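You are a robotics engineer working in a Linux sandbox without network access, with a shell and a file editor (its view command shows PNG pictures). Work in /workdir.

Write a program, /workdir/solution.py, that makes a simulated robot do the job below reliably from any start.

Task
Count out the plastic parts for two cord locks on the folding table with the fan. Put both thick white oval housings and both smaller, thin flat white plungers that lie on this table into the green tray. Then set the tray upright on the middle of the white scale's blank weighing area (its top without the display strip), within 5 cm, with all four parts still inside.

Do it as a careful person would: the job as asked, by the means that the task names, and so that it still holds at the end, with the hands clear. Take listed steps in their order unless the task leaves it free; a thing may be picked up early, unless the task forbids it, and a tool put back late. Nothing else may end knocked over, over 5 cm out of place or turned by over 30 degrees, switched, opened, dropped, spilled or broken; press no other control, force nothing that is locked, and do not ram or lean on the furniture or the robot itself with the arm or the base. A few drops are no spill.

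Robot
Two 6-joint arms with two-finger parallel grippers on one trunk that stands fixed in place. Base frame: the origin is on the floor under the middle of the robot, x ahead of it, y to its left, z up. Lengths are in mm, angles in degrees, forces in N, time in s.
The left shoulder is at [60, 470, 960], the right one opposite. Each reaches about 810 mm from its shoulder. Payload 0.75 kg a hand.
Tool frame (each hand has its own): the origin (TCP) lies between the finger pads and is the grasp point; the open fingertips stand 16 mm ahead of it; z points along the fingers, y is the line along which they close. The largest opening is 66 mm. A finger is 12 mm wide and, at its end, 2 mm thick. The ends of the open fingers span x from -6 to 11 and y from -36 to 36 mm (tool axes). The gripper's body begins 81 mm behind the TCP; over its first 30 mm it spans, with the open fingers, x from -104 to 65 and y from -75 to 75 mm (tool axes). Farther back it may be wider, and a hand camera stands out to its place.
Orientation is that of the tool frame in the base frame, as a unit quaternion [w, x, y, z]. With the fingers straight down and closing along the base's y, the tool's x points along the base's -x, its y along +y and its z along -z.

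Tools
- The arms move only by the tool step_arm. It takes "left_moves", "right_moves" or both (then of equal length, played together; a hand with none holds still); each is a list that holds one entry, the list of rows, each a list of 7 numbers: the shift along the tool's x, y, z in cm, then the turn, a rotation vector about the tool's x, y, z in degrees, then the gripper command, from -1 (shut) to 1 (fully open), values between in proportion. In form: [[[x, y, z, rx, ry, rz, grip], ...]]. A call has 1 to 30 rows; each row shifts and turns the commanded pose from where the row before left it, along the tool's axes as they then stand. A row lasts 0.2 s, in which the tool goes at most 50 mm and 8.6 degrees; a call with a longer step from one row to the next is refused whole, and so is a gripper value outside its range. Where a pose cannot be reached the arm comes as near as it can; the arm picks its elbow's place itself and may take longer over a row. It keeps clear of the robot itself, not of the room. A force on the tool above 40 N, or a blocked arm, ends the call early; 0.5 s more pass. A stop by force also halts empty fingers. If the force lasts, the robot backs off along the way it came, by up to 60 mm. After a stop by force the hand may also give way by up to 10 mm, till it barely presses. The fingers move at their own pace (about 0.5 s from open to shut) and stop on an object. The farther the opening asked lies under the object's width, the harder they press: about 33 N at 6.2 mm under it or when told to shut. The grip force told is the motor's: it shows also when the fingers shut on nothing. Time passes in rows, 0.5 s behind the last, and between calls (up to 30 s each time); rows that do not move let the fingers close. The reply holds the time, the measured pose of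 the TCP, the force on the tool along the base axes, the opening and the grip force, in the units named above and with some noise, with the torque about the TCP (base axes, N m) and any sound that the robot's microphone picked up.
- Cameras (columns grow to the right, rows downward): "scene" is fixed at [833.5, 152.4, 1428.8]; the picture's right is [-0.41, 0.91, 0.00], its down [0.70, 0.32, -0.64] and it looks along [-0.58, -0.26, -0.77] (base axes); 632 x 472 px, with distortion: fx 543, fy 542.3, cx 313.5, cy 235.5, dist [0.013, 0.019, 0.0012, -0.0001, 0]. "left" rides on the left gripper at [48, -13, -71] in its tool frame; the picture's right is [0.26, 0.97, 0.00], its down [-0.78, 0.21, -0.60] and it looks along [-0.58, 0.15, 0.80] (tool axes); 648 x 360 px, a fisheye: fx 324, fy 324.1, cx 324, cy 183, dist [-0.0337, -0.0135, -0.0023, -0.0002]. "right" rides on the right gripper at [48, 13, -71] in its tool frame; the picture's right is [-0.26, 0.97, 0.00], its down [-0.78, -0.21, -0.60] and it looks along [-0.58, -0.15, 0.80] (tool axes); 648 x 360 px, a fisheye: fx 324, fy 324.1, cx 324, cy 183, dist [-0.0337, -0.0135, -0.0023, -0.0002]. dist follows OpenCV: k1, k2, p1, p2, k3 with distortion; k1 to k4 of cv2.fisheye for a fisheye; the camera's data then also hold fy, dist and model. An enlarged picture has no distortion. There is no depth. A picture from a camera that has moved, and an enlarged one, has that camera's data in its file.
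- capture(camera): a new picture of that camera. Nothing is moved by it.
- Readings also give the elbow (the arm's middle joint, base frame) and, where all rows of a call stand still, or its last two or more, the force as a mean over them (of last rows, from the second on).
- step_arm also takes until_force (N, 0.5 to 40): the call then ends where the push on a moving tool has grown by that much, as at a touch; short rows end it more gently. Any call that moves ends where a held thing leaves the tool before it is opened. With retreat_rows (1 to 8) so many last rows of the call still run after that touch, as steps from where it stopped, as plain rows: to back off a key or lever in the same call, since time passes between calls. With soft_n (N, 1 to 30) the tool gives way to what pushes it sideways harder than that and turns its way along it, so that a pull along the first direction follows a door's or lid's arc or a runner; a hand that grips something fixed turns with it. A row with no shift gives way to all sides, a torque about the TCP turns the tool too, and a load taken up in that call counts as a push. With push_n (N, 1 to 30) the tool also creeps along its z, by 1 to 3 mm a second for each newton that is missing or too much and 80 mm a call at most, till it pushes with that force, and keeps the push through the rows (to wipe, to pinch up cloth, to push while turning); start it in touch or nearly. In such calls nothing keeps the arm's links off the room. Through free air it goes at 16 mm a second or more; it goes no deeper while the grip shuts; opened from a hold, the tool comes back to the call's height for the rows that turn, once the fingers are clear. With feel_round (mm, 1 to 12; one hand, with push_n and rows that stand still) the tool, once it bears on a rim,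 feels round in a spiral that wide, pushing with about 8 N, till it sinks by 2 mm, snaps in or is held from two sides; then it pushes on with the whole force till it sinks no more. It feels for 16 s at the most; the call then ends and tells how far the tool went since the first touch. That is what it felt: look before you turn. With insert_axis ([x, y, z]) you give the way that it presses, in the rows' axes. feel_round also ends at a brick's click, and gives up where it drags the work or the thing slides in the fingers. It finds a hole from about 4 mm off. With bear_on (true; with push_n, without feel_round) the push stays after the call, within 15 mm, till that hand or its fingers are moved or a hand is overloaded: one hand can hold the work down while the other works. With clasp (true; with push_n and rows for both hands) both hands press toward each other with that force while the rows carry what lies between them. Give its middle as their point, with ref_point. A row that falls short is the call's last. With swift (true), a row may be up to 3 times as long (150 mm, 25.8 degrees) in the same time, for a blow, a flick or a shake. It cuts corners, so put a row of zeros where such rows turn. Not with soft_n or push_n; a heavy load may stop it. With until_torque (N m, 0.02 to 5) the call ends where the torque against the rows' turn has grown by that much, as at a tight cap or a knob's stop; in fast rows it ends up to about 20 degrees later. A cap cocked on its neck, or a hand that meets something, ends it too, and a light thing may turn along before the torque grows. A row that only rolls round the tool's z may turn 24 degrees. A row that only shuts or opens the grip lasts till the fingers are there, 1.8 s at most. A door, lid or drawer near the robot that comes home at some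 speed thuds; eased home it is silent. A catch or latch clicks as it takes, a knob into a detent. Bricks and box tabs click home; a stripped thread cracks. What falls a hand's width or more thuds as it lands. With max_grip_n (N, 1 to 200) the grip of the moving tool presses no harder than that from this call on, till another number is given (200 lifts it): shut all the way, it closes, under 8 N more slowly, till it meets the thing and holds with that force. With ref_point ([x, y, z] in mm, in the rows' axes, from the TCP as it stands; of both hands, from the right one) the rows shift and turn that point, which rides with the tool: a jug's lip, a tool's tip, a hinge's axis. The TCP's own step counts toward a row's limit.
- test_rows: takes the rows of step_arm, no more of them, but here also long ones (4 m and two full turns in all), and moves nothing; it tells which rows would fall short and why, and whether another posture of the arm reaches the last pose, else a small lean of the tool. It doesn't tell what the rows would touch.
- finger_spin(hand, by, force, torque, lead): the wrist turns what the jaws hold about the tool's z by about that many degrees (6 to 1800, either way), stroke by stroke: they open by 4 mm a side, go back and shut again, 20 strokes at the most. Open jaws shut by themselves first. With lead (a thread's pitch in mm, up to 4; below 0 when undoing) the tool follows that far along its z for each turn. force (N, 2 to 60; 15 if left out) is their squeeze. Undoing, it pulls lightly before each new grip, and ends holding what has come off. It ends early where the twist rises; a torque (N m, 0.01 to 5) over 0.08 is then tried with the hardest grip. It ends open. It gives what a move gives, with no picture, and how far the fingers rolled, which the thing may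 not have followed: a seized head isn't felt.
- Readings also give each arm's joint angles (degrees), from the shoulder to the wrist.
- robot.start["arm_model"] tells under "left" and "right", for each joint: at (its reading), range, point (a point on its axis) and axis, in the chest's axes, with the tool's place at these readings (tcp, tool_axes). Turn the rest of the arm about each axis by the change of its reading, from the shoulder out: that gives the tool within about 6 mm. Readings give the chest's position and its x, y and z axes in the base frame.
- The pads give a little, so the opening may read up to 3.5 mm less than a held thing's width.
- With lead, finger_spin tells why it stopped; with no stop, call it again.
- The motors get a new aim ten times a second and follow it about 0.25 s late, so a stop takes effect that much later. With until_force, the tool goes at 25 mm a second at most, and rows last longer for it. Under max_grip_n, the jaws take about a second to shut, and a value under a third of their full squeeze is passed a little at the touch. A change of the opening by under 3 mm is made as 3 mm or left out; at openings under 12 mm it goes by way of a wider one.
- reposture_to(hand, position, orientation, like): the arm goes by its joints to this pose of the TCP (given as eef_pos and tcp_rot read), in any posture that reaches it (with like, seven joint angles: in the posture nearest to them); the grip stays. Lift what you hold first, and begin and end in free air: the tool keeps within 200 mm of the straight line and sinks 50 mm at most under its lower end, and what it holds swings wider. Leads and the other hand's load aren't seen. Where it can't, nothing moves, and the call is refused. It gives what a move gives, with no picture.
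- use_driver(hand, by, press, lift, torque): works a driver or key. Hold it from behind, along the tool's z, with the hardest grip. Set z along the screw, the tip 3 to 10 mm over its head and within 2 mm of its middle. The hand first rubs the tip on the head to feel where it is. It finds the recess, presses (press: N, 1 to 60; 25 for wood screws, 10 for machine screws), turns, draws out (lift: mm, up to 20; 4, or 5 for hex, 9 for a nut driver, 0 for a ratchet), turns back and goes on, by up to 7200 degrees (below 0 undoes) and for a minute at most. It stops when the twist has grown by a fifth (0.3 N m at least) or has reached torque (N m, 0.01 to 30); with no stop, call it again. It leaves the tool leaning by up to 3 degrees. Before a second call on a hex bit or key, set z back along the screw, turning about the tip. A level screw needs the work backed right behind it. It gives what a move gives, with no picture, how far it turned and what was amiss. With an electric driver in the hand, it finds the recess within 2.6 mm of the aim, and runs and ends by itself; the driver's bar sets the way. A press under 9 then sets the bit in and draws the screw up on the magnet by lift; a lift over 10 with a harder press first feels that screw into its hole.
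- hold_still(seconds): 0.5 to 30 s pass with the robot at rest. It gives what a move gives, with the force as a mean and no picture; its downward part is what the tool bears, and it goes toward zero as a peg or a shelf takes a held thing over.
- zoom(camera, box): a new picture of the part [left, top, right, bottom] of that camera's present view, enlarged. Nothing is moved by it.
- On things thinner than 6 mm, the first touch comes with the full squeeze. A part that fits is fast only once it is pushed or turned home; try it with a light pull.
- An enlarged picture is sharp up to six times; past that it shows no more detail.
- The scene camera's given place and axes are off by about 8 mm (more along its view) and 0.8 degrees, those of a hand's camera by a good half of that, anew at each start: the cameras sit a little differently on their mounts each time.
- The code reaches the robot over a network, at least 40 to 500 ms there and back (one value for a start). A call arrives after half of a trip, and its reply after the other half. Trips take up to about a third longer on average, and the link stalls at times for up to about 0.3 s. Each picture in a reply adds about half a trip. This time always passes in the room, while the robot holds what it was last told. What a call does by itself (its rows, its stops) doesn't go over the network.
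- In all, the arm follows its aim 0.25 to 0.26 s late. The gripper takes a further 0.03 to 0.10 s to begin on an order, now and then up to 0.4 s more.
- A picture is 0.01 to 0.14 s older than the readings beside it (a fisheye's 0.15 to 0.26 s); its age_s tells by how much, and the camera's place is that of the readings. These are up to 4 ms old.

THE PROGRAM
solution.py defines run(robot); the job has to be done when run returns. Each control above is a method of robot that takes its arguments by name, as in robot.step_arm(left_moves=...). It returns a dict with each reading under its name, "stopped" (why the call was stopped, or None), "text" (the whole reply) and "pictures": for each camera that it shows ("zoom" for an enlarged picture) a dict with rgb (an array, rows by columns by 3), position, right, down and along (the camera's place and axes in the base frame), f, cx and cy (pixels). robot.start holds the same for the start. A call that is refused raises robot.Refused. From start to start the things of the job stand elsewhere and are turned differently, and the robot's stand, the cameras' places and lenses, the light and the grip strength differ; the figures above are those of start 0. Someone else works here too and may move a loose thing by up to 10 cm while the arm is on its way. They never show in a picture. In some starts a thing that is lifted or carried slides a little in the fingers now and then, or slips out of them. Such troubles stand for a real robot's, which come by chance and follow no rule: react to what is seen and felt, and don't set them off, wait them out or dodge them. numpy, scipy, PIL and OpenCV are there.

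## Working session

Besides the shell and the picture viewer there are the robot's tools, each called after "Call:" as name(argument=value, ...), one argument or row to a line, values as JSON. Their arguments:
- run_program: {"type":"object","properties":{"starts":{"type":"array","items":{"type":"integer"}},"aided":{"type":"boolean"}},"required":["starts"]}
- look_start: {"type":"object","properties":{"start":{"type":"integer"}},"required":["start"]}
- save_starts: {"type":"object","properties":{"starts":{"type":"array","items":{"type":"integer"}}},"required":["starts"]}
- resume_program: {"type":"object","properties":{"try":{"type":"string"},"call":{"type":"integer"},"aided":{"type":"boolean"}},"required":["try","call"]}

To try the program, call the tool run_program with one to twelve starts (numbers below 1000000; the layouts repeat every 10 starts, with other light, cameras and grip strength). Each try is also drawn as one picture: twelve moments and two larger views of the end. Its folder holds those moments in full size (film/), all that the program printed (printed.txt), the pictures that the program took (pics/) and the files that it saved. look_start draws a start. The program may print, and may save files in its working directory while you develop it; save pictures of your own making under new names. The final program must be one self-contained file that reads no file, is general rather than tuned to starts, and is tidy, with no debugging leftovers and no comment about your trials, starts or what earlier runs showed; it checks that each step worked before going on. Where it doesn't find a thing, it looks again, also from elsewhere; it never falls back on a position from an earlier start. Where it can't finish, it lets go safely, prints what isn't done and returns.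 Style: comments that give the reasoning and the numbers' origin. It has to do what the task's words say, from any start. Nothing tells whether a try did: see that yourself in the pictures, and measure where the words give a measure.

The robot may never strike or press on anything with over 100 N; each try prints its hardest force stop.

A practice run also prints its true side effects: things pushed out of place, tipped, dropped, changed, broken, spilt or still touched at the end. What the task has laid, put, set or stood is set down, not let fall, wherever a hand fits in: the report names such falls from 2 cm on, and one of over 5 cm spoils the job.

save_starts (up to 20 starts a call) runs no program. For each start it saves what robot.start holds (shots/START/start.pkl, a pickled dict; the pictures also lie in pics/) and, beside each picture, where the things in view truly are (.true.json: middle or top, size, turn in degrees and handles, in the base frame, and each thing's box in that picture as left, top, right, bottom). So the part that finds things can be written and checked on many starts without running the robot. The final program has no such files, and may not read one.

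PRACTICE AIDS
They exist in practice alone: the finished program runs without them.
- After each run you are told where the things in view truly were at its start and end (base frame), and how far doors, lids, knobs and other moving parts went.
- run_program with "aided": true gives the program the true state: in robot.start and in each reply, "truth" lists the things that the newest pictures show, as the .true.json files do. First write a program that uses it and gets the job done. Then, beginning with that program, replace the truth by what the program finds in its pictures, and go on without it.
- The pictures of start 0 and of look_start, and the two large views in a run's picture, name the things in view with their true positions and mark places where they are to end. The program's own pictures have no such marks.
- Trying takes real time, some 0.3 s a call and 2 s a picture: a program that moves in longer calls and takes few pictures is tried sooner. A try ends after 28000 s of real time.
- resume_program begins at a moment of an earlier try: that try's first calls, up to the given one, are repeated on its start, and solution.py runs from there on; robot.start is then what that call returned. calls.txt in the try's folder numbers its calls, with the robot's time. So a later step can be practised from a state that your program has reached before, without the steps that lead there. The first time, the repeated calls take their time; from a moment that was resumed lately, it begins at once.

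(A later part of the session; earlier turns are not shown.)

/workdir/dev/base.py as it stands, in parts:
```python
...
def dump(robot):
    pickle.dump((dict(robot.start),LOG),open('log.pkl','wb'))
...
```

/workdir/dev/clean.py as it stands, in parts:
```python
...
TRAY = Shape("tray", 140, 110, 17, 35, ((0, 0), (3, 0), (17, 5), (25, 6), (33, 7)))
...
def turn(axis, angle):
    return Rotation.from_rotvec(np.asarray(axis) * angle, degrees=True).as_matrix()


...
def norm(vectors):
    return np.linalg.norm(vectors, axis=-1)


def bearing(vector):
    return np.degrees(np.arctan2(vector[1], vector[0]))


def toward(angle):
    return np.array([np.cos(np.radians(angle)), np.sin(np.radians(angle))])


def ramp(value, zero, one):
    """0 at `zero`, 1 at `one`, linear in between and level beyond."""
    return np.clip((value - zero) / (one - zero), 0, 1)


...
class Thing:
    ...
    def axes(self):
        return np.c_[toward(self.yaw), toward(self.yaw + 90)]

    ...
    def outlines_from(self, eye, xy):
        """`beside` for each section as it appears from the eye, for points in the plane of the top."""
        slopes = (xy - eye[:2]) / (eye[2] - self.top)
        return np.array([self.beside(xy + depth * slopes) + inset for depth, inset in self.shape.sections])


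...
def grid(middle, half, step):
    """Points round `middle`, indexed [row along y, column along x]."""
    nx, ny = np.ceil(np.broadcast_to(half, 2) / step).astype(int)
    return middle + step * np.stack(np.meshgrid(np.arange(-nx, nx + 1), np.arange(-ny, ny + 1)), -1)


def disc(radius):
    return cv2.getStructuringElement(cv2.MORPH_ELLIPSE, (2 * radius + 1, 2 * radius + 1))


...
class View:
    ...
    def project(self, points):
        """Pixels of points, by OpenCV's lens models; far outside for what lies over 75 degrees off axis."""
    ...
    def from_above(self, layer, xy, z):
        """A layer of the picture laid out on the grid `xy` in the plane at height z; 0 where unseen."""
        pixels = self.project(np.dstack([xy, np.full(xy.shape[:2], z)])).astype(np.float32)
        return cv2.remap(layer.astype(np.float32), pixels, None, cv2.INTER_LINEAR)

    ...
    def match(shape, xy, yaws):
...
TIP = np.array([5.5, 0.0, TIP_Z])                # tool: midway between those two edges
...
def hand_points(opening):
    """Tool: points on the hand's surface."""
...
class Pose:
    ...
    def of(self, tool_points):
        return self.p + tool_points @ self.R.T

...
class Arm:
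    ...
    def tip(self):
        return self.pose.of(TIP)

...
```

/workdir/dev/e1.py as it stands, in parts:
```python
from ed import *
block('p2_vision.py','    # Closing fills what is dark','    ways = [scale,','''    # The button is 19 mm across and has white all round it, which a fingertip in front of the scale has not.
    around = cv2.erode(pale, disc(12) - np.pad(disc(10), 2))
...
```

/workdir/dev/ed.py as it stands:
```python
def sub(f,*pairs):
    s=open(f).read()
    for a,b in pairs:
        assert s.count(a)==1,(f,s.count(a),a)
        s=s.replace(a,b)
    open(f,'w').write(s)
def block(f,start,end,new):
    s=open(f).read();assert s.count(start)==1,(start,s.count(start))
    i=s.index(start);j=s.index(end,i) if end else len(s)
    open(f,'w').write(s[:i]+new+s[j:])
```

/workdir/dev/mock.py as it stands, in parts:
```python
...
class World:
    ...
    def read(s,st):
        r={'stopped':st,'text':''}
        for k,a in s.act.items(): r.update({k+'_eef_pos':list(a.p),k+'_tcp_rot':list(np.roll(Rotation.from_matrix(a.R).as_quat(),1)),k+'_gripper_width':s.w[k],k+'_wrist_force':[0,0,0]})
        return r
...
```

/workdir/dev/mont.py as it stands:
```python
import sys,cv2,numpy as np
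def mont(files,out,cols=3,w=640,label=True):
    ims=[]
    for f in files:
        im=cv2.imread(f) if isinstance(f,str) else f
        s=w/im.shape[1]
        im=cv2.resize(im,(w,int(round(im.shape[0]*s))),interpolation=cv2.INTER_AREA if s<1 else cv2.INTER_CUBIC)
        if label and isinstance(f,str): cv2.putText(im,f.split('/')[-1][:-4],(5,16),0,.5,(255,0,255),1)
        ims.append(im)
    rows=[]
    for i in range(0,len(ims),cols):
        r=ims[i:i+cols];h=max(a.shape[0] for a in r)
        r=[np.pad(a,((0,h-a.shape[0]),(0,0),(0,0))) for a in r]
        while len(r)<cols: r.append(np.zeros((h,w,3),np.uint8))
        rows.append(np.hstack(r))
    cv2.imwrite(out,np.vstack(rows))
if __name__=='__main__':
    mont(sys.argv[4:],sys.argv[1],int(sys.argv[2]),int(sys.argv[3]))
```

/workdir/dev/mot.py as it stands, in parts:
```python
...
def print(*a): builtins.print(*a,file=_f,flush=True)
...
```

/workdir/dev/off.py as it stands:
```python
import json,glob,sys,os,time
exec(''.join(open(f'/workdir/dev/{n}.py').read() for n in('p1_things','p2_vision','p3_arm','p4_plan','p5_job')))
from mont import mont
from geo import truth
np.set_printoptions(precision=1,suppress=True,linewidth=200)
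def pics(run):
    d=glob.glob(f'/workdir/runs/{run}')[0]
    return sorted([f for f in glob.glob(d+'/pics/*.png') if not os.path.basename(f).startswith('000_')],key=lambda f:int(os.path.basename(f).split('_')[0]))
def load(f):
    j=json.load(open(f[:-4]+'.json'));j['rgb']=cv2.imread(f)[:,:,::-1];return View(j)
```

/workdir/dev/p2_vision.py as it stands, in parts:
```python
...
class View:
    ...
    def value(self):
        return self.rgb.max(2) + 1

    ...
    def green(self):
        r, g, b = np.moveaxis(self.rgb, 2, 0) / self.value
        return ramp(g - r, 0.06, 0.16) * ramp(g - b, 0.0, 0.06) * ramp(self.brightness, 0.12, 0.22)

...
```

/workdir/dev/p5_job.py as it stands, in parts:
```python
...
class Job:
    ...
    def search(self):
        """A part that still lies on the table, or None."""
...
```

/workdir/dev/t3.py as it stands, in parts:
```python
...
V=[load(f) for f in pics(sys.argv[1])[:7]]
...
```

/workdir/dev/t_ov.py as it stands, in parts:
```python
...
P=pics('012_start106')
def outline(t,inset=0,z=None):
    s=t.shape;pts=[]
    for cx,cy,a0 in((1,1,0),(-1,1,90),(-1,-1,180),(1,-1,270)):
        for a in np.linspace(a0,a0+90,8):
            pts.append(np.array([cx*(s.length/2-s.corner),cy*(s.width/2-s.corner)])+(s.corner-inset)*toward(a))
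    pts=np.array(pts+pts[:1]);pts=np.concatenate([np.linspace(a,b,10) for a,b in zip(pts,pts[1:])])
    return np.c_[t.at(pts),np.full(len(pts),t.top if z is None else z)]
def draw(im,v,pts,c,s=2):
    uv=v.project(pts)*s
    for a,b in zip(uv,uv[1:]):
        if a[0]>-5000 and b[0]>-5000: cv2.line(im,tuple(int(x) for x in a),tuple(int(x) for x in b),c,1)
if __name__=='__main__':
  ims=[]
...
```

View /tmp/m.png

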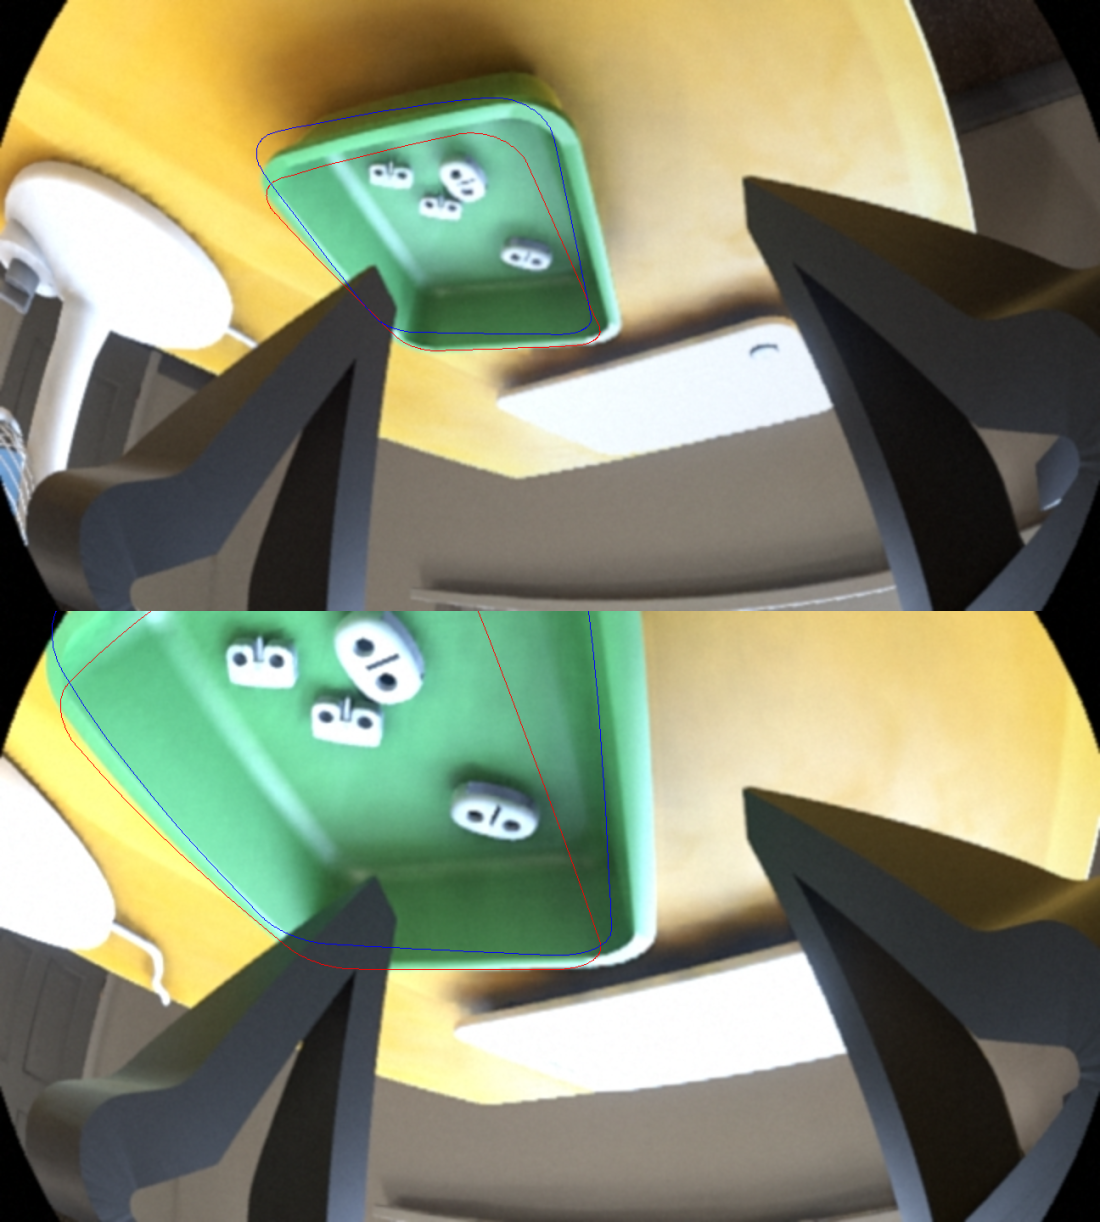

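```bash
cd /workdir; for s in 101 105 109; do echo "=== $s"; grep -n -B9 -A2 "STOP/SOUND" runs/012_start$s/log.txt | grep -v -E "follow ->|next_step|find_parts" | cut -c1-235; done
```

```text
=== 101
122-   cheapest -> C(3.8 right P([413.6 -32.9 703. ] h51 t10)   st532)
123-   move right P([ 351.6 -255.1  748. ] h-24 t1) err [-2.6 -1.6 -3.1] F [ 7.9  6.9 -8.3] 
124-   move right P([ 349.1 -256.6  748. ] h-24 t0) err [-0.6 -0.7  0.1] F [ 8.1  5.8 -9.7] 
125-   move right P([413.6 -32.9 748. ] h51 t10) err [-0.1 -2.2 -3.4] F [ -8.7 -10.6   4.4] via P([ 379.9 -145.4  748.1] h13 t5)
126-   find_outline pic34 -> tray(407,-26 y-3 b0 s0.55 err[ 4 15])
128-   HELD tip [413.5 -35.2 744.6] true part [417.0, -39.0, 745.0] tilt 8 foot 743.0 true tray [403.0, -41.0, 717.0] => tray in arm frame [399.5 -37.2] believed [395.  -39.5]
129-   find_outline pic35 -> tray(402,-29 y-4 b0 s0.18 err[ 0 12])
130-   move right P([421.1 -22.4 748. ] h51 t10) err [ 0.3  1.2 -0.1] F [-13.4 -16.2   3.7] 
131:!! STOP/SOUND call 98 stopped in row 4 (right hand): the held thing left the tool; the commanded pose is now the measured one []
132-!! SETBACK stopped in row 4 (right hand): the held thing left the tool; the commanded pose is now the measured one
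=== 105
67-   move right P([ 354.9 -176.9  711. ] h9 t0) err [-0.4  0.8  0.4] F [2.9 2.2 5.2] 
68-   touch right [711.4, 709.3, 706.9, 705.1, 704.3, 701.4, 698.6, 698.7, 699.0] xyerr [1.9 2.1] z 699.0 F [-2.7 -1.8  7. ]
69-   FELT -1.0 total -1.0 lean 0
71-   grip right 0 -> 17.3 P([ 357.8 -175.7  699.6] h9 t0)
72->> lay_in_tray  C(0.4 right P([ 367.4 -180.4  700. ] h9 t0) 18  st429)  call 40 t=63
73-   cheapest -> C(17.4 right P([487.  -15.5 703. ] h47 t24)   st544)
74-   move right P([ 357.8 -175.7  748. ] h9 t0) err [-1.8 -1.2 -2.4] F [ 9.3  8.  -9.9] 
75:!! STOP/SOUND call 42 stopped in row 8 (right hand): the held thing left the tool; the commanded pose is now the measured one []
76-!! SETBACK stopped in row 8 (right hand): the held thing left the tool; the commanded pose is now the measured one
--
394-   find_outline pic142 -> scale(479,205 y-2 b0 s0.63 err[ 9 15])
395->> grasp_tray  right [270 0 -1 0] call 342 t=434
396-   move right P([ 376.5 -104.   842.8] h87 t12) err [-1.6 -0.8 -7.1] F [ -9.6 -14.    0. ] via P([ 320.8 -196.2  889.6] h82 t13)
397-   find_outline pic143 -> tray(464,-52 y-92 b0 s0.34 err[ 3 12])
398-   move right P([411.9 -50.1 749.7] h88 t12) err [ 0.8 -2.6 -0.8] F [-11.5 -14.7   3.8] via P([393.4 -77.5 792.7] h88 t12)
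399-   find_outline pic144 -> tray(476,-40 y-92 b0 s0.29 err[15 24])
400-   move right P([424.9 -38.2 744.8] h88 t12) err [-0.2  1.7 -0.4] F [-14.1 -17.4   4.5] 
401-   TRUTH moved green parts tray [461.0, -63.0, 717.0] -> [467.0, -60.0, 717.0] 85.0 tilt 0 foot 700.0
402-   move right P([429.7 -38.3 722.3] h88 t12) err [ 2.8  4.5 15.8] F [-13.4 -14.8  17.5] 
403:!! STOP/SOUND call 349 stopped in row 3 (right hand): the force on the tool passed its limit at 40 N (the readings are from after the stop); the commanded pose is now the measured one []
404-   TRUTH moved green parts tray [467.0, -60.0, 717.0] -> [472.0, -58.0, 718.0] 81.0 tilt 0 foot 700.0
405-!! SETBACK stopped in row 3 (right hand): the force on the tool passed its limit at 40 N (the readings are from after the stop); the commanded pose is now the measured one
=== 109
66-   move right P([ 498.9 -171.6  715.5] h-32 t30) err [-0.3 -0.1  0.1] F [-12.3 -10.5   6.5] 
68-   move right P([ 499.4 -171.6  712.5] h-32 t30) err [ 1.4 -0.3  0.3] F [-12.1 -12.4   7.4] 
69-   touch right [712.8, 712.6, 710.3, 707.9, 704.7, 701.9, 702.1, 700.1, 699.8, 699.6] xyerr [0.6 1.3] z 699.7 F [10.3 13.2  4. ]
70-   FELT -2.8 total -2.8 lean 31
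72-   grip right 0 -> 13.8 P([ 498.8 -170.   702.3] h-31 t30)
73->> lay_in_tray  C(20.6 right P([ 500.7 -176.3  700. ] h-32 t30) 16  st501)  call 42 t=86
74-   cheapest -> C(10.5 right P([435.4  26.4 703. ] h53 t24)   st543)
75:!! STOP/SOUND call 43 stopped in row 3 (right hand): the held thing left the tool; the commanded pose is now the measured one []
76-!! SETBACK stopped in row 3 (right hand): the held thing left the tool; the commanded pose is now the measured one
--
265-   move right P([ 384.3 -104.7  712. ] h11 t11) err [-3.  -2.3 -2. ] F [  8.   10.3 -10.5] 
266-   move right P([ 380.9 -107.2  711.2] h11 t10) err [ 0.3 -0.1 -0.3] F [  9.3  11.3 -10.4] 
267-   touch right [710.9, 710.7, 709.2, 705.1, 704.0, 702.7, 701.0, 701.0, 700.8] xyerr [1.6 1.7] z 700.8 F [4.7 4.9 7.7]
268-   FELT -0.1 total 1.8 lean 10
270-   grip right 0 -> 17.2 P([ 381.  -104.   700.7] h11 t11)
271->> lay_in_tray  C(0.7 right P([ 381.9 -104.4  700. ] h11 t10) 18  st464)  call 232 t=395
272-   cheapest -> C(36.3 right P([429.   -1.8 703. ] h52 t17)   st540)
273-   move right P([ 381. -104.  748.] h11 t11) err [-1.5 -2.9 -3.5] F [10.  12.7 -9. ] 
274:!! STOP/SOUND call 234 stopped in row 1 (right hand): the held thing left the tool; the commanded pose is now the measured one []
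275-!! SETBACK stopped in row 1 (right hand): the held thing left the tool; the commanded pose is now the measured one
277:!! STOP/SOUND call 236 stopped in row 1 (right hand): the held thing left the tool; the commanded pose is now the measured one []
278-!! SETBACK stopped in row 1 (right hand): the held thing left the tool; the commanded pose is now the measured one
```

```bash
cd /workdir/dev; cat > ds.py <<'E'
from off import *
import re,pickle
num=lambda s:np.array([float(x) for x in re.findall(r'-?\d+\.?\d*',s)])
CAM={'right':(np.array([[-0.26,0.97,0],[-0.78,-0.21,-0.60],[-0.58,-0.15,0.80]]).T,np.array([48,13,-71.])),
     'left':(np.array([[0.26,0.97,0],[-0.78,0.21,-0.60],[-0.58,0.15,0.80]]).T,np.array([48,-13,-71.]))}
def side(f): return 'left' if 'left' in os.path.basename(f) else 'right'
def viewpose(f,me,he):
    v=load(f);c,m=CAM[side(f)];R=Rotation.from_matrix(v.axes@np.linalg.inv(c)).as_matrix()
    p=v.position-R@m-he*Z;v.position=v.position+R@me-he*Z
    return v,Pose(p,R)
if __name__=='__main__':
  D=[]
  for d in sorted(glob.glob('/workdir/runs/01[0-9]_*')):
    run=os.path.basename(d);P=pics(run);L=open(d+'/log.txt').read().split('\n')
    me={'left':(np.zeros(3),0),'right':(np.zeros(3),0)};he={'left':0,'right':0};last=None;held=None;yaw=None
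    for i,l in enumerate(L):
        m=re.search(r'find_mount_error pic(\d+) -> (.*)',l)
        if m:
            s=side(P[int(m[1])-1]);v=num(m[2])
            if v[3]>=max(me[s][1],0.6): me[s]=(v[:3],v[3])
        m=re.match(r'\s+touch (\w+)',l)
        if m: last=m[1]
        m=re.search(r'FELT \S+ total (\S+)',l)
        if m: he[last]=float(m[1])
        if l.startswith('>> next_step') and last: he[last]/=2;last=None
        if 'HELD' in l: held=l
        m=re.search(r'find_outline pic(\d+) -> tray\((-?\d+),(-?\d+) y(-?\d+) b(\d+) s(\S+) err\[(.*)\]',l)
        if m:
            f=P[int(m[1])-1];est=np.array([float(m[2]),float(m[3])]);true=est-num(m[7]);s=side(f)
            rec=dict(run=run,n=int(m[1]),f=f,me=me[s][0],he=he[s],est=est,yaw=float(m[4]),base=700+float(m[5]),score=float(m[6]),true=true)
            if held:
                rec.update(kind='held',rel=num(held.split('arm frame')[1].split('believed')[0]),believed=num(held.split('believed')[1]));held=None;D.append(rec)
            elif any(x.startswith('>> grasp_tray') for x in L[i-6:i]) and 'scene' not in f:
                k=[j for j in range(i-6,i) if L[j].startswith('>> grasp_tray')][0]
                hold=num(L[k].split('[')[1].split(']')[0]);first=not any('find_outline' in x for x in L[k:i])
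                T=None;tip=None;tr=true;ty=None
                for x in L[i:i+14]:
                    if 'TRUTH moved green' in x: q=num(x.split('->')[1]);tr=q[:2];ty=q[3]
                    if x.strip().startswith('grip'): tip=num(x.split('P(')[1])[:3];break
                    if 'SETBACK' in x: break
                if ty is None:
                    for x in L[i:i+30]:
                        if 'TRUTH moved green' in x: ty=num(x.split('->')[1])[3];break
                out=toward(rec['yaw']+hold[0])
                rec.update(kind='wall1' if first else 'wall2',hold=hold,tyaw=ty)
                if tip is not None:
                    e=(tr+46.5*out-tip[:2])@out   # true tip less reading, across
                    rec['rel']=true-e*out
                else: rec['rel']=true
                D.append(rec)
            elif L[i-1].startswith('>> find_again'): rec.update(kind='insp',rel=true);D.append(rec)
  pickle.dump(D,open('ds.pkl','wb'));print(Counter(r['kind'] for r in D))
E
python3 ds.py
cat > fit.py <<'E'
from ds import *
from scipy.optimize import least_squares
from t_ov import outline,draw
def edge_points(view,tray):
    xy = grid(tray.xy, 150, 1.5)
    green, other = (view.from_above(layer, xy, tray.top) > 0.5 for layer in (view.green, view.table + view.white))
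    green = ndimage.binary_opening(green & (tray.outlines_from(view.position, xy).min(0) < 35), disc(2))
    if not green.any(): return xy[green]
    hull = cv2.fillConvexPoly(np.zeros(green.shape, np.uint8), cv2.convexHull(cv2.findNonZero(green.astype(np.uint8))), 1)
    edge = green & ~ndimage.binary_erosion(green) & ndimage.binary_dilation(other & (hull == 0), disc(3)) & (cv2.erode(hull,disc(2))==0)
    return xy[edge]
def refine(view,tray,pivot,sig=(25,25,8,3.5,3.5,6),unit=1.5,tot=40):
    pts=edge_points(view,tray)
    rays=np.c_[pts,np.full(len(pts),tray.top)]-view.position
    def geo(v):
        tilt=turn([v[3],v[4],0],1);return tilt,pivot+tilt@(view.position-pivot)+v[5]*Z
    def gaps(v):
        tilt,eye=geo(v);r=rays@tilt.T
        d=replace(tray,xy=tray.xy+v[:2],yaw=tray.yaw+v[2]).outlines_from(eye,eye[:2]+r[:,:2]*(tray.top-eye[2])/r[:,2:])
        return np.minimum(d[0],0)+np.maximum(d.min(0),0)
    v=np.zeros(6)
    for scale in (12,3):
        def mis(v):
            g=gaps(v)
            return np.r_[scale*np.arctan(g/scale)/unit/np.sqrt(10),v/sig]
        v=least_squares(mis,v).x
    return replace(tray,xy=tray.xy+v[:2],yaw=tray.yaw+v[2]),v,pts,gaps(v),geo(v)
def show(r,t,v,pts,g,geo,view):
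    im=cv2.imread(r['f']);im=cv2.resize(im,None,fx=2,fy=2)
    draw(im,view,outline(Thing(TRAY,r['est'],r['yaw'],r['base'])),(0,0,255))
    for u,e in zip(view.project(np.c_[pts,np.full(len(pts),t.top)])*2,g): cv2.circle(im,(int(u[0]),int(u[1])),3,(0,0,0) if abs(e)<3 else (255,0,255),-1)
    draw(im,view,(outline(t)-geo[1])@geo[0]+view.position,(255,0,0))
    cv2.putText(im,r['run']+' %d'%r['n'],(10,700),0,1.2,(255,255,255),2)
    return im
if __name__=='__main__':
    D=pickle.load(open('ds.pkl','rb'));kinds=sys.argv[1].split(',');ims=[]
    for kind in kinds:
        E=[]
        for r in D:
            if r['kind']!=kind: continue
            view,pose=viewpose(r['f'],r['me'],r['he'])
            t,v,pts,g,geo=refine(view,Thing(TRAY,r['est'],r['yaw'],r['base']),pose.of(TIP))
            ax=np.c_[toward(r['yaw']+r['hold'][0]),toward(bearing(-pose.R[:,0]))] if 'hold' in r else np.c_[toward(bearing(-pose.R[:,0])+90),toward(bearing(-pose.R[:,0]))]
            e0,e1=(r['est']-r['rel'])@ax,(t.xy-r['rel'])@ax;E.append([*e0,*e1])
            if len(sys.argv)>2 or norm(e1)>8: print(r['run'],r['n'],kind,'old',e0,'new',e1,'v',v,'n',len(pts),'in %.2f'%np.mean(abs(g)<2),'s',r['score'])
            ims.append((norm(e1),show(r,t,v,pts,g,geo,view)))
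        E=np.array(E);print(kind,len(E),'mean',E.mean(0),'rms',np.sqrt((E**2).mean(0)),'max',abs(E).max(0))
    mont([im for _,im in sorted(ims,key=lambda x:-x[0])[:9]],'/tmp/m.png',3,600)
E
python3 fit.py wall2 v; python3 fit.py wall1;  python3 fit.py held
```

```text
Counter({'insp': 193, 'held': 86, 'wall1': 28, 'wall2': 28})
010_start2 67 wall2 old [-8.  15.2] new [2.  9.3] v [-8.8 -7.6 -3.1 -0.8  2.2 -3.1] n 209 in 0.91 s 0.34
010_start2 77 wall2 old [-15.   -6.2] new [-16.5 -19.4] v [-12.9  -2.9  -2.8   2.5   2.2  -2.9] n 185 in 0.99 s 0.29
010_start4 67 wall2 old [-2.7  8.1] new [-0.2  2.6] v [-2.1  5.8  0.1  1.4  0.3 -2.5] n 198 in 0.99 s 0.52
010_start7 66 wall2 old [-16.3  -4. ] new [-14.6   0.6] v [ 4.1  2.5 -1.5  1.2 -1.3  1.3] n 167 in 1.00 s 0.47
010_start8 67 wall2 old [  5.2 -21.4] new [ -2.1 -12.6] v [ 7.6 -9.4 -1.6 -1.4 -1.9  0.6] n 231 in 0.99 s 0.33
010_start9 77 wall2 old [-3.2  2.8] new [-1.7  0.9] v [-0.5  2.4  2.6 -0.5  0.4 -3. ] n 192 in 0.99 s 0.49
011_start13 231 wall2 old [-1.2  0.1] new [-0.8 -4.9] v [-5.   0.7  0.2 -0.6  1.7  0.2] n 145 in 0.97 s 0.42
011_start15 145 wall2 old [-16.2   4.6] new [-16.1  -0.3] v [-4.9  0.3 -0.   2.4 -1.2 -2.2] n 164 in 1.00 s 0.29
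011_start16 136 wall2 old [-16.1   9.4] new [-0.2  4.7] v [-16.3  -4.8  -8.4   1.8   2.9  -1.2] n 150 in 0.89 s 0.25
011_start16 146 wall2 old [-3.3  1.9] new [-1.3 -5. ] v [-1.   7.2  2.   0.8 -0.3 -2.3] n 204 in 0.98 s 0.5
011_start5 96 wall2 old [-14.1   1.2] new [-14.9  -4.7] v [-5.9 -1.1 -2.3  1.6 -1.  -2.3] n 179 in 1.00 s 0.33
011_start8 73 wall2 old [-7.9  6.7] new [-1.2  5.1] v [-6.6 -2.  -7.8  0.8  2.6 -1.2] n 199 in 0.93 s 0.39
011_start8 84 wall2 old [  4.3 -15.8] new [ -0.2 -14.1] v [ 4.5 -1.7 -0.8 -1.2 -2.   0. ] n 203 in 0.99 s 0.46
011_start9 73 wall2 old [-3.7  4.7] new [-1.1  0.9] v [-0.7  4.4  2.6 -0.4  0.2 -2.9] n 194 in 0.99 s 0.48
012_start100 72 wall2 old [-17.  -5.] new [-14.2  -6.4] v [-2.7  1.7 -1.  -0.5 -0.9 -3.2] n 240 in 1.00 s 0.59
012_start101 118 wall2 old [-16.5  29.7] new [-14.3  14.3] v [-1.4 15.6 -1.4  2.2  2.6 -7.2] n 256 in 1.00 s 0.21
012_start102 74 wall2 old [-12.1  14.2] new [-1.9  8.1] v [-8.5 -8.3 -5.3 -0.2  2.  -3. ] n 206 in 0.92 s 0.31
012_start102 84 wall2 old [-15.8  -5.8] new [-15.8 -13.8] v [-8.  -0.8  1.5  2.3  2.3 -3.1] n 148 in 0.99 s 0.27
012_start103 78 wall2 old [-0.6  0.1] new [ 0.1 -6.7] v [-6.8  1.  -1.6 -0.2  1.8 -2. ] n 155 in 0.97 s 0.39
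012_start104 130 wall2 old [-2.1  9.1] new [0.8 1.1] v [-2.4  8.4 -0.3  1.5  0.2 -2.8] n 208 in 0.99 s 0.46
012_start105 144 wall2 old [-14.2  24.4] new [ 5.2 13.3] v [-19.7 -10.6  -0.   -0.1   4.5  -2.9] n 220 in 0.93 s 0.29
012_start105 152 wall2 old [-1.6 10. ] new [-0.8 -4.8] v [ 1.3 14.9  1.4  1.1 -1.4 -5.5] n 116 in 0.97 s 0.42
012_start106 87 wall2 old [-19.2  12.5] new [ 0.8 -9.3] v [-26.3 -16.2  -7.6  -0.9   7.3  -2.6] n 138 in 0.93 s 0.3
012_start106 97 wall2 old [-3.2 -0.1] new [-2.1 -5.2] v [ 0.7  5.2  2.6  0.4 -0.4 -2.7] n 199 in 0.98 s 0.49
012_start107 85 wall2 old [-16.2  -4. ] new [-16.   -0.9] v [ 3.   0.8 -1.   1.1 -1.3  0.7] n 170 in 1.00 s 0.48
012_start107 96 wall2 old [-15.7   6.7] new [-14.6   4.4] v [-2.4  0.7  0.6  0.8 -1.6 -2.5] n 136 in 0.99 s 0.28
012_start108 79 wall2 old [  0.8 -18. ] new [ -0.5 -15.5] v [ 1.2 -2.6  1.4 -1.5 -2.7  0.3] n 231 in 0.99 s 0.34
012_start109 96 wall2 old [-5.9  6.1] new [-0.3  0.3] v [-2.2  7.8  3.8 -0.2  0.7 -4.1] n 188 in 0.99 s 0.39
wall2 28 mean [-8.5  3.1 -5.1 -2.1] rms [11.2 11.6  8.8  8.6] max [19.2 29.7 16.5 19.4]
010_start2 66 wall1 old [-1.7  8.3] new [6.1 7.6] v [-7.6 -1.7 -2.2 -0.8  1.6 -6.2] n 288 in 1.00 s 0.41
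010_start2 76 wall1 old [-25.   -9.2] new [-21.5 -26.3] v [-17.9   1.6  -3.1   2.7   1.6  -3.8] n 226 in 1.00 s 0.33
010_start7 65 wall1 old [-13.7  -4.4] new [-12.8   1. ] v [ 5.3  1.8 -1.8  1.4 -1.5  0.4] n 215 in 0.99 s 0.63
010_start8 66 wall1 old [  6.3 -19.3] new [  0.6 -12.9] v [ 5.9 -6.9 -1.7 -1.1 -1.9 -2. ] n 278 in 0.99 s 0.52
011_start15 144 wall1 old [-16.3   2.2] new [-13.3  -5.2] v [-7.6  3.4  0.2  2.1 -0.8 -4.2] n 218 in 1.00 s 0.35
011_start16 145 wall1 old [-5.4  2.6] new [-2.3 -8.4] v [-1.6 11.4  1.7  1.1 -0.7 -5. ] n 294 in 1.00 s 0.57
011_start5 95 wall1 old [-20.   -1.5] new [-11.6  -3.8] v [-3.2  8.3 -2.9  1.8 -1.3 -3.1] n 215 in 1.00 s 0.4
011_start8 83 wall1 old [  7.2 -17.7] new [  2.2 -14.8] v [ 5.1 -3.1 -0.4 -1.4 -2.3 -1.7] n 249 in 1.00 s 0.67
012_start100 71 wall1 old [-15.2  -2.8] new [-13.6  -6.6] v [-1.3  4.  -0.8 -0.2 -0.6 -4.2] n 280 in 0.99 s 0.72
012_start101 117 wall1 old [-18.4  27. ] new [-11.3  11.2] v [-6.3 16.8 -0.8  2.2  3.1 -7.2] n 307 in 1.00 s 0.27
012_start102 83 wall1 old [-22.   -6.9] new [-19.2 -19. ] v [-12.9   1.4   1.2   2.5   2.1  -5.2] n 191 in 1.00 s 0.27
012_start103 77 wall1 old [-1.4  4.2] new [-1.3 -8.9] v [-13.    0.8  -1.6   0.1   1.4  -5.5] n 223 in 0.99 s 0.48
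012_start105 143 wall1 old [-2.6 12.1] new [ 8.9 11.8] v [-11.5   0.2   0.   -0.    4.5  -6.2] n 301 in 1.00 s 0.34
012_start105 151 wall1 old [-12.   12.1] new [ -4.4 -10.9] v [-4.3 24.3  0.6  1.7 -1.1 -6.4] n 312 in 1.00 s 0.46
012_start106 96 wall1 old [-5.5  0.2] new [ -1.7 -10. ] v [-0.1 10.9  1.8  1.1 -0.8 -4.4] n 282 in 1.00 s 0.55
012_start107 84 wall1 old [-14.6  -5.4] new [-13.3  -0.1] v [ 5.1  2.2 -1.5  1.3 -1.4  0.9] n 215 in 0.99 s 0.64
012_start107 95 wall1 old [-14.8   2.6] new [-12.3   3.1] v [ 0.5  2.5  0.2  1.6 -1.7 -3.4] n 187 in 0.99 s 0.39
012_start108 78 wall1 old [  7.8 -18.5] new [  1.6 -15.7] v [ 6.1 -3.3  1.5 -1.3 -2.7 -2.5] n 277 in 1.00 s 0.65
wall1 28 mean [-7.9  2.6 -3.5 -3.4] rms [11.6 10.9  8.9  9.6] max [25.  27.  21.5 26.3]
011_start13 62 held old [10.7  5.8] new [ 9.5 -0. ] v [-4.7  3.7 -0.   0.1  0.7  1.5] n 43 in 0.88 s 0.28
011_start15 22 held old [-5.7 13.6] new [-3.2 22.1] v [-0.6  8.8  0.9 -0.2  0.4  3.4] n 50 in 0.94 s 0.17
011_start16 74 held old [-9.2  3. ] new [-8.8 -1. ] v [-3.2 -2.6  0.5  0.2  0.5  1.2] n 73 in 0.99 s 0.38
011_start5 87 held old [-1.9  7. ] new [-6.2 21.3] v [14.9 -0.4 -2.2  1.9  2.6 -4. ] n 101 in 0.95 s 0.22
012_start104 50 held old [-6.2 15.1] new [-0.8 15.1] v [-5.4  0.4  1.9  0.1  0.3 -1.6] n 36 in 0.94 s 0.19
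012_start105 33 held old [-10.9  -2.1] new [-9.2 -2.4] v [-1.5  0.9  1.9  0.1  1.2  1.1] n 61 in 0.93 s 0.39
012_start105 62 held old [-8.8  5.3] new [-10.9   2.7] v [-0.2 -3.4 -3.5 -0.9  1.2 -0.4] n 53 in 0.87 s 0.33
held 86 mean [-2.2  2.  -0.9 -1.4] rms [5.6 5.7 3.2 4.9] max [16.6 22.1 10.9 22.1]
```

View /tmp/m.png

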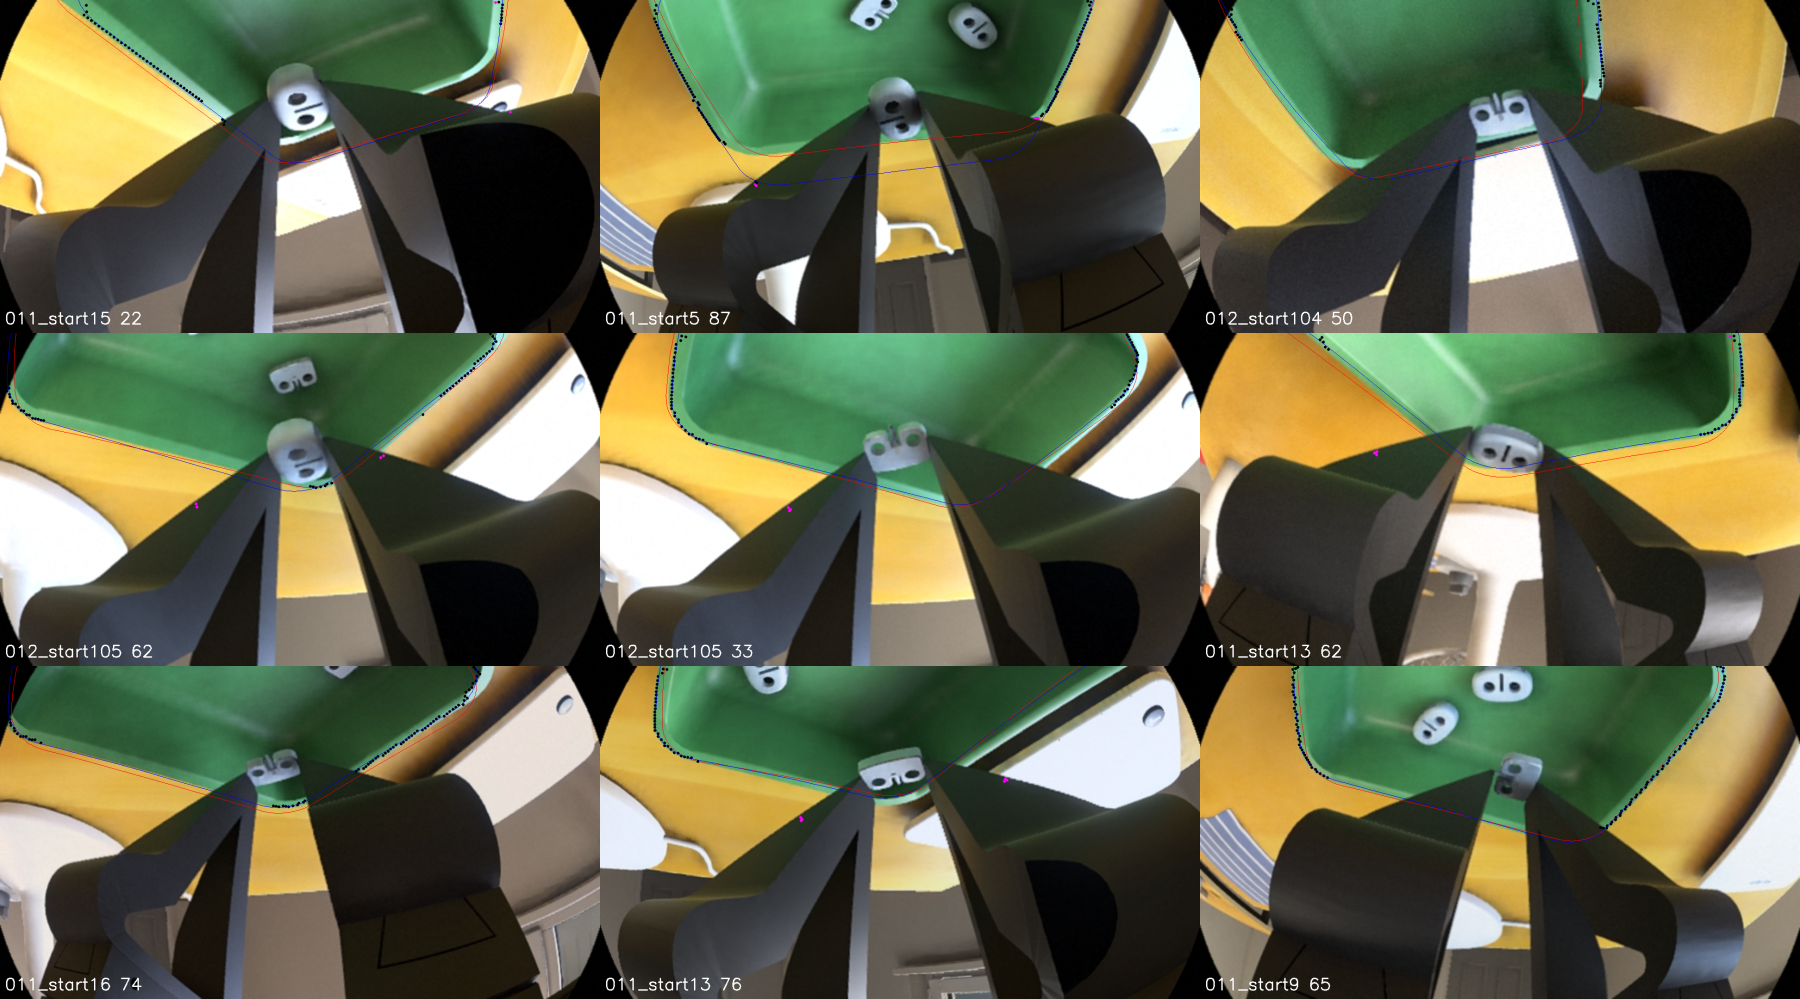

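```bash
cd /workdir/dev; sed -i 's/e=(tr+46.5\*out/e=(tr+(46.5 if hold[0]%180 else 61.5)*out/' ds.py; python3 ds.py
python3 - <<'E'
from ds import *
D=pickle.load(open('ds.pkl','rb'))
for run,n,y,x0,x1 in(('012_start105',33,30,570,606),('011_start16',74,20,505,535),('011_start13',76,30,470,520),('012_start106',87,190,362,395)):
    r=[r for r in D if r['run']==run and r['n']==n][0];v=load(r['f'])
    print(run,n);print(' '.join('%d,%d,%d(%.1f)'%(*v.rgb[y,x],v.green[y,x]) for x in range(x0,x1,2)))
E
```

```text
Counter({'insp': 193, 'held': 86, 'wall1': 28, 'wall2': 28})
012_start105 33
46,94,52(1.0) 46,94,51(1.0) 45,93,51(1.0) 44,92,50(1.0) 43,92,53(1.0) 67,120,94(1.0) 176,234,229(0.3) 195,254,254(0.0) 197,254,254(0.0) 200,254,253(0.1) 196,218,201(0.4) 163,133,84(0.0) 169,121,59(0.0) 169,119,55(0.0) 166,116,51(0.0) 161,112,48(0.0) 155,107,45(0.0) 151,104,46(0.0)
011_start16 74
38,67,42(1.0) 38,68,43(1.0) 35,66,44(1.0) 65,97,82(1.0) 145,181,173(0.7) 178,216,213(0.2) 178,217,215(0.1) 180,219,216(0.2) 181,218,216(0.2) 185,219,213(0.4) 179,192,179(0.1) 140,125,99(0.0) 136,106,75(0.0) 132,99,68(0.0) 130,97,66(0.0)
011_start13 76
38,72,44(1.0) 38,73,44(1.0) 38,74,44(1.0) 38,75,45(1.0) 39,76,46(1.0) 40,77,46(1.0) 40,78,47(1.0) 40,78,47(1.0) 41,79,47(1.0) 41,80,47(1.0) 42,81,48(1.0) 42,80,48(1.0) 46,85,52(1.0) 54,95,61(1.0) 65,111,74(1.0) 74,123,86(1.0) 80,133,96(1.0) 89,142,107(1.0) 99,152,120(1.0) 112,165,137(1.0) 128,179,157(1.0) 145,194,178(1.0) 163,209,199(0.8) 168,206,200(0.4) 130,157,154(0.3)
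012_start106 87
47,91,59(1.0) 45,90,58(1.0) 45,91,60(1.0) 45,92,61(1.0) 45,94,63(1.0) 77,127,102(1.0) 180,225,215(0.8) 213,254,252(0.1) 216,254,253(0.0) 226,254,254(0.0) 238,254,254(0.0) 238,249,248(0.0) 184,186,177(0.0) 144,128,104(0.0) 146,125,96(0.0) 149,127,96(0.0) 147,124,92(0.0)
```

```bash
cd /workdir/dev; python3 - <<'E'
from ed import *
sub('p2_vision.py',("ramp(g - b, 0.0, 0.06)","ramp(g - b, -0.03, 0.01)"))
E
cat > fit.py <<'E'
from ds import *
from scipy.optimize import least_squares
from t_ov import outline,draw
def clear_of_hand(view,pose,width,holding):
    free=np.pad(np.ones(np.subtract(view.value.shape,4),np.uint8),2)
    pts=hand_points(width);pts=pts[pts[:,2]>-40]
    blobs=[pts[pts[:,1]>0],pts[pts[:,1]<0]]
    if holding: blobs.append(TIP+np.array(list(itertools.product((-15,15),(-width/2,width/2),(-10,4)))))
    for b in blobs:
        cv2.fillConvexPoly(free,cv2.convexHull(view.project(pose.of(b)).astype(np.int32)),0)
    return cv2.erode(free,disc(5))
def edge_points(view,tray,free):
    xy = grid(tray.xy, 150, 1.5)
    green, free = (view.from_above(layer, xy, tray.top) > 0.5 for layer in (view.green, free))
    green = ndimage.binary_opening(green & free & (tray.outlines_from(view.position, xy).min(0) < 35), disc(1))
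    if not green.any(): return xy[green]
    hull = cv2.fillConvexPoly(np.zeros(green.shape, np.uint8), cv2.convexHull(cv2.findNonZero(green.astype(np.uint8))), 1)
    edge = green & ndimage.binary_dilation(free & ~green) & ndimage.binary_erosion(free) & (cv2.erode(hull,disc(2))==0)
    return xy[edge]
G=dict(sig=(25,25,8,3.5,3.5,6),unit=5,grow=0)
def refine(view,tray,pivot,free):
    pts=edge_points(view,tray,free)
    rays=np.c_[pts,np.full(len(pts),tray.top)]-view.position
    def geo(v):
        tilt=turn([v[3],v[4],0],1);return tilt,pivot+tilt@(view.position-pivot)+v[5]*Z
    def gaps(v):
        tilt,eye=geo(v);r=rays@tilt.T
        d=replace(tray,xy=tray.xy+v[:2],yaw=tray.yaw+v[2]).outlines_from(eye,eye[:2]+r[:,:2]*(tray.top-eye[2])/r[:,2:])-G['grow']
        return np.minimum(d[0],0)+np.maximum(d.min(0),0)
    v=np.zeros(6)
    for scale in (12,3):
        def mis(v):
            g=gaps(v)
            return np.r_[scale*np.arctan(g/scale)/G['unit'],v/G['sig']]
        v=least_squares(mis,v).x
    return replace(tray,xy=tray.xy+v[:2],yaw=tray.yaw+v[2]),v,pts,gaps(v),geo(v)
def show(r,t,v,pts,g,geo,view,free):
    im=cv2.imread(r['f']);im[(free>0)&(cv2.erode(free,disc(1))==0)]=255;im=cv2.resize(im,None,fx=2,fy=2)
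    draw(im,view,outline(Thing(TRAY,r['est'],r['yaw'],r['base'])),(0,0,255))
    for u,e in zip(view.project(np.c_[pts,np.full(len(pts),t.top)])*2,g): cv2.circle(im,(int(u[0]),int(u[1])),3,(0,0,0) if abs(e)<3 else (255,0,255),-1)
    draw(im,view,(outline(t)-geo[1])@geo[0]+view.position,(255,0,0))
    cv2.putText(im,r['run']+' %d'%r['n'],(10,700),0,1.2,(255,255,255),2)
    return im
if __name__=='__main__':
    D=pickle.load(open('ds.pkl','rb'));kinds=sys.argv[1].split(',');ims=[];lim=float(sys.argv[2]);G.update(eval('dict(%s)'%' '.join(sys.argv[3:])))
    for kind in kinds:
        E=[];V=[]
        for r in D:
            if r['kind']!=kind: continue
            view,pose=viewpose(r['f'],r['me'],r['he'])
            free=clear_of_hand(view,pose,17 if kind=='held' else 66,kind=='held')
            t,v,pts,g,geo=refine(view,Thing(TRAY,r.get('believed',r['est']),r['yaw'],r['base']),pose.of(TIP),free)
            ax=np.c_[toward(r['yaw']+r['hold'][0]),toward(bearing(-pose.R[:,0]))] if 'hold' in r else np.c_[toward(bearing(-pose.R[:,0])+90),toward(bearing(-pose.R[:,0]))]
            e0,e1=(r['est']-r['rel'])@ax,(t.xy-r['rel'])@ax;E.append([*e0,*e1]);V.append([*v[3:],(abs(g)<2).sum(),100*np.mean(abs(g)<2)])
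            if norm(e1)>lim: print(r['run'],r['n'],kind,'old',e0,'new',e1,'v',v,'n',len(pts),'in %.2f'%np.mean(abs(g)<2),'s',r['score'])
            ims.append((norm(e1),show(r,t,v,pts,g,geo,view,free)))
        E=np.array(E);print(kind,len(E),'mean',E.mean(0),'rms',np.sqrt((E**2).mean(0)),'max',abs(E).max(0),'| v mean',np.mean(V,0),'sd',np.std(V,0),'min',np.min(V,0))
    mont([im for _,im in sorted(ims,key=lambda x:-x[0])[:6]],'/tmp/m.png',3,600)
E
python3 fit.py wall2,wall1,insp 99;  python3 fit.py wall2,wall1,held 99 grow=1.5; python3 fit.py held 7
```

```text
wall2 28 mean [-3.7  3.4 -0.1 -1.1] rms [ 6.7 11.6  1.4  8.2] max [19.2 30.5  5.4 18.3] | v mean [  0.7   0.6  -2.  169.2  99.3] sd [ 1.2  1.7  1.8 28.8  2.1] min [ -1.5  -2.5  -6.9 114.   91.9]
wall1 28 mean [-3.1  2.7  1.5 -3.4] rms [ 5.9 11.   3.5  9.2] max [13.2 28.1  7.9 24.2] | v mean [  0.8   0.4  -3.9 245.7  99.7] sd [ 1.2  1.7  2.  37.8  1.3] min [ -1.3  -2.8  -7.  162.   94.9]
insp 193 mean [-1.1  3.9  2.5 -5.3] rms [6.9 9.1 8.  6.5] max [21.3 29.  15.8 18.2] | v mean [  0.3   1.9  -6.1 269.8  99.8] sd [ 1.5  2.   2.  24.2  1.3] min [ -3.4  -2.7 -18.5 190.   83.6]
wall2 28 mean [-3.7  3.4 -1.9 -0.4] rms [ 6.7 11.6  2.4  8.1] max [19.2 30.5  3.7 17.6] | v mean [  0.5   0.3  -0.8 169.2  99.3] sd [ 1.2  1.7  1.7 28.8  2.1] min [ -1.5  -2.8  -4.9 114.   91.9]
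wall1 28 mean [-3.1  2.7 -1.  -1.2] rms [ 5.9 11.   3.3  8.7] max [13.2 28.1  8.3 22.5] | v mean [  0.6   0.2  -1.4 245.8  99.7] sd [ 1.1  1.7  1.9 37.9  1.2] min [ -1.3  -3.   -5.4 162.   95.2]
held 86 mean [-2.2  2.  -0.9 -0.3] rms [5.6 5.7 3.  4.3] max [16.6 22.1  8.1 23.4] | v mean [ -0.1   0.9  -0.7 108.   97.5] sd [ 1.3  1.3  1.9 17.2  4.1] min [-4.6 -1.6 -5.8 54.  84.1]
010_start4 47 held old [1.9 8.8] new [6.3 7.8] v [ 5.4  1.8 -2.4 -0.2  3.9 -1.7] n 120 in 0.92 s 0.31
011_start13 62 held old [10.7  5.8] new [ 7.5 -2.6] v [-8.8  5.9 -1.6 -0.1  0.6 -0.2] n 92 in 1.00 s 0.28
011_start15 22 held old [-5.7 13.6] new [-4.2 23.2] v [-7.9 -0.3 -1.9  1.  -0.1  3.1] n 58 in 0.93 s 0.17
011_start15 39 held old [-7.6  4.6] new [-8.7 16.9] v [ 0.2 -7.8 -0.6  0.1  1.2 -4.5] n 73 in 0.92 s 0.23
011_start5 42 held old [-9.1  9. ] new [-7.1 -1. ] v [-3.7 10.4  1.1 -0.5  0.8 -2.5] n 106 in 1.00 s 0.29
011_start9 65 held old [ 3.1 -4.3] new [ 2.6 -7.6] v [ 0.3  1.6 -1.1 -0.2 -0.4 -1.9] n 94 in 1.00 s 0.36
012_start104 50 held old [-6.2 15.1] new [ 0.4 12.7] v [11.8 -1.4 -0.8 -0.5  1.3 -3.6] n 78 in 0.99 s 0.19
012_start105 33 held old [-10.9  -2.1] new [-7.3 -5.1] v [-14.7  -4.7   2.9  -0.8   2.1  -1.1] n 98 in 1.00 s 0.39
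012_start105 47 held old [-7.3  0.7] new [-8.1  1.5] v [ -6.8 -13.4  -1.7  -1.2   1.3   0.5] n 101 in 0.88 s 0.3
held 86 mean [-2.2  2.  -0.8 -1.4] rms [5.6 5.7 3.2 4.8] max [16.6 22.1  8.7 23.2] | v mean [ -0.2   1.1  -2.3 108.   97.5] sd [ 1.3  1.3  1.9 17.2  4.1] min [-5.1 -1.3 -7.2 54.  84.1]
```

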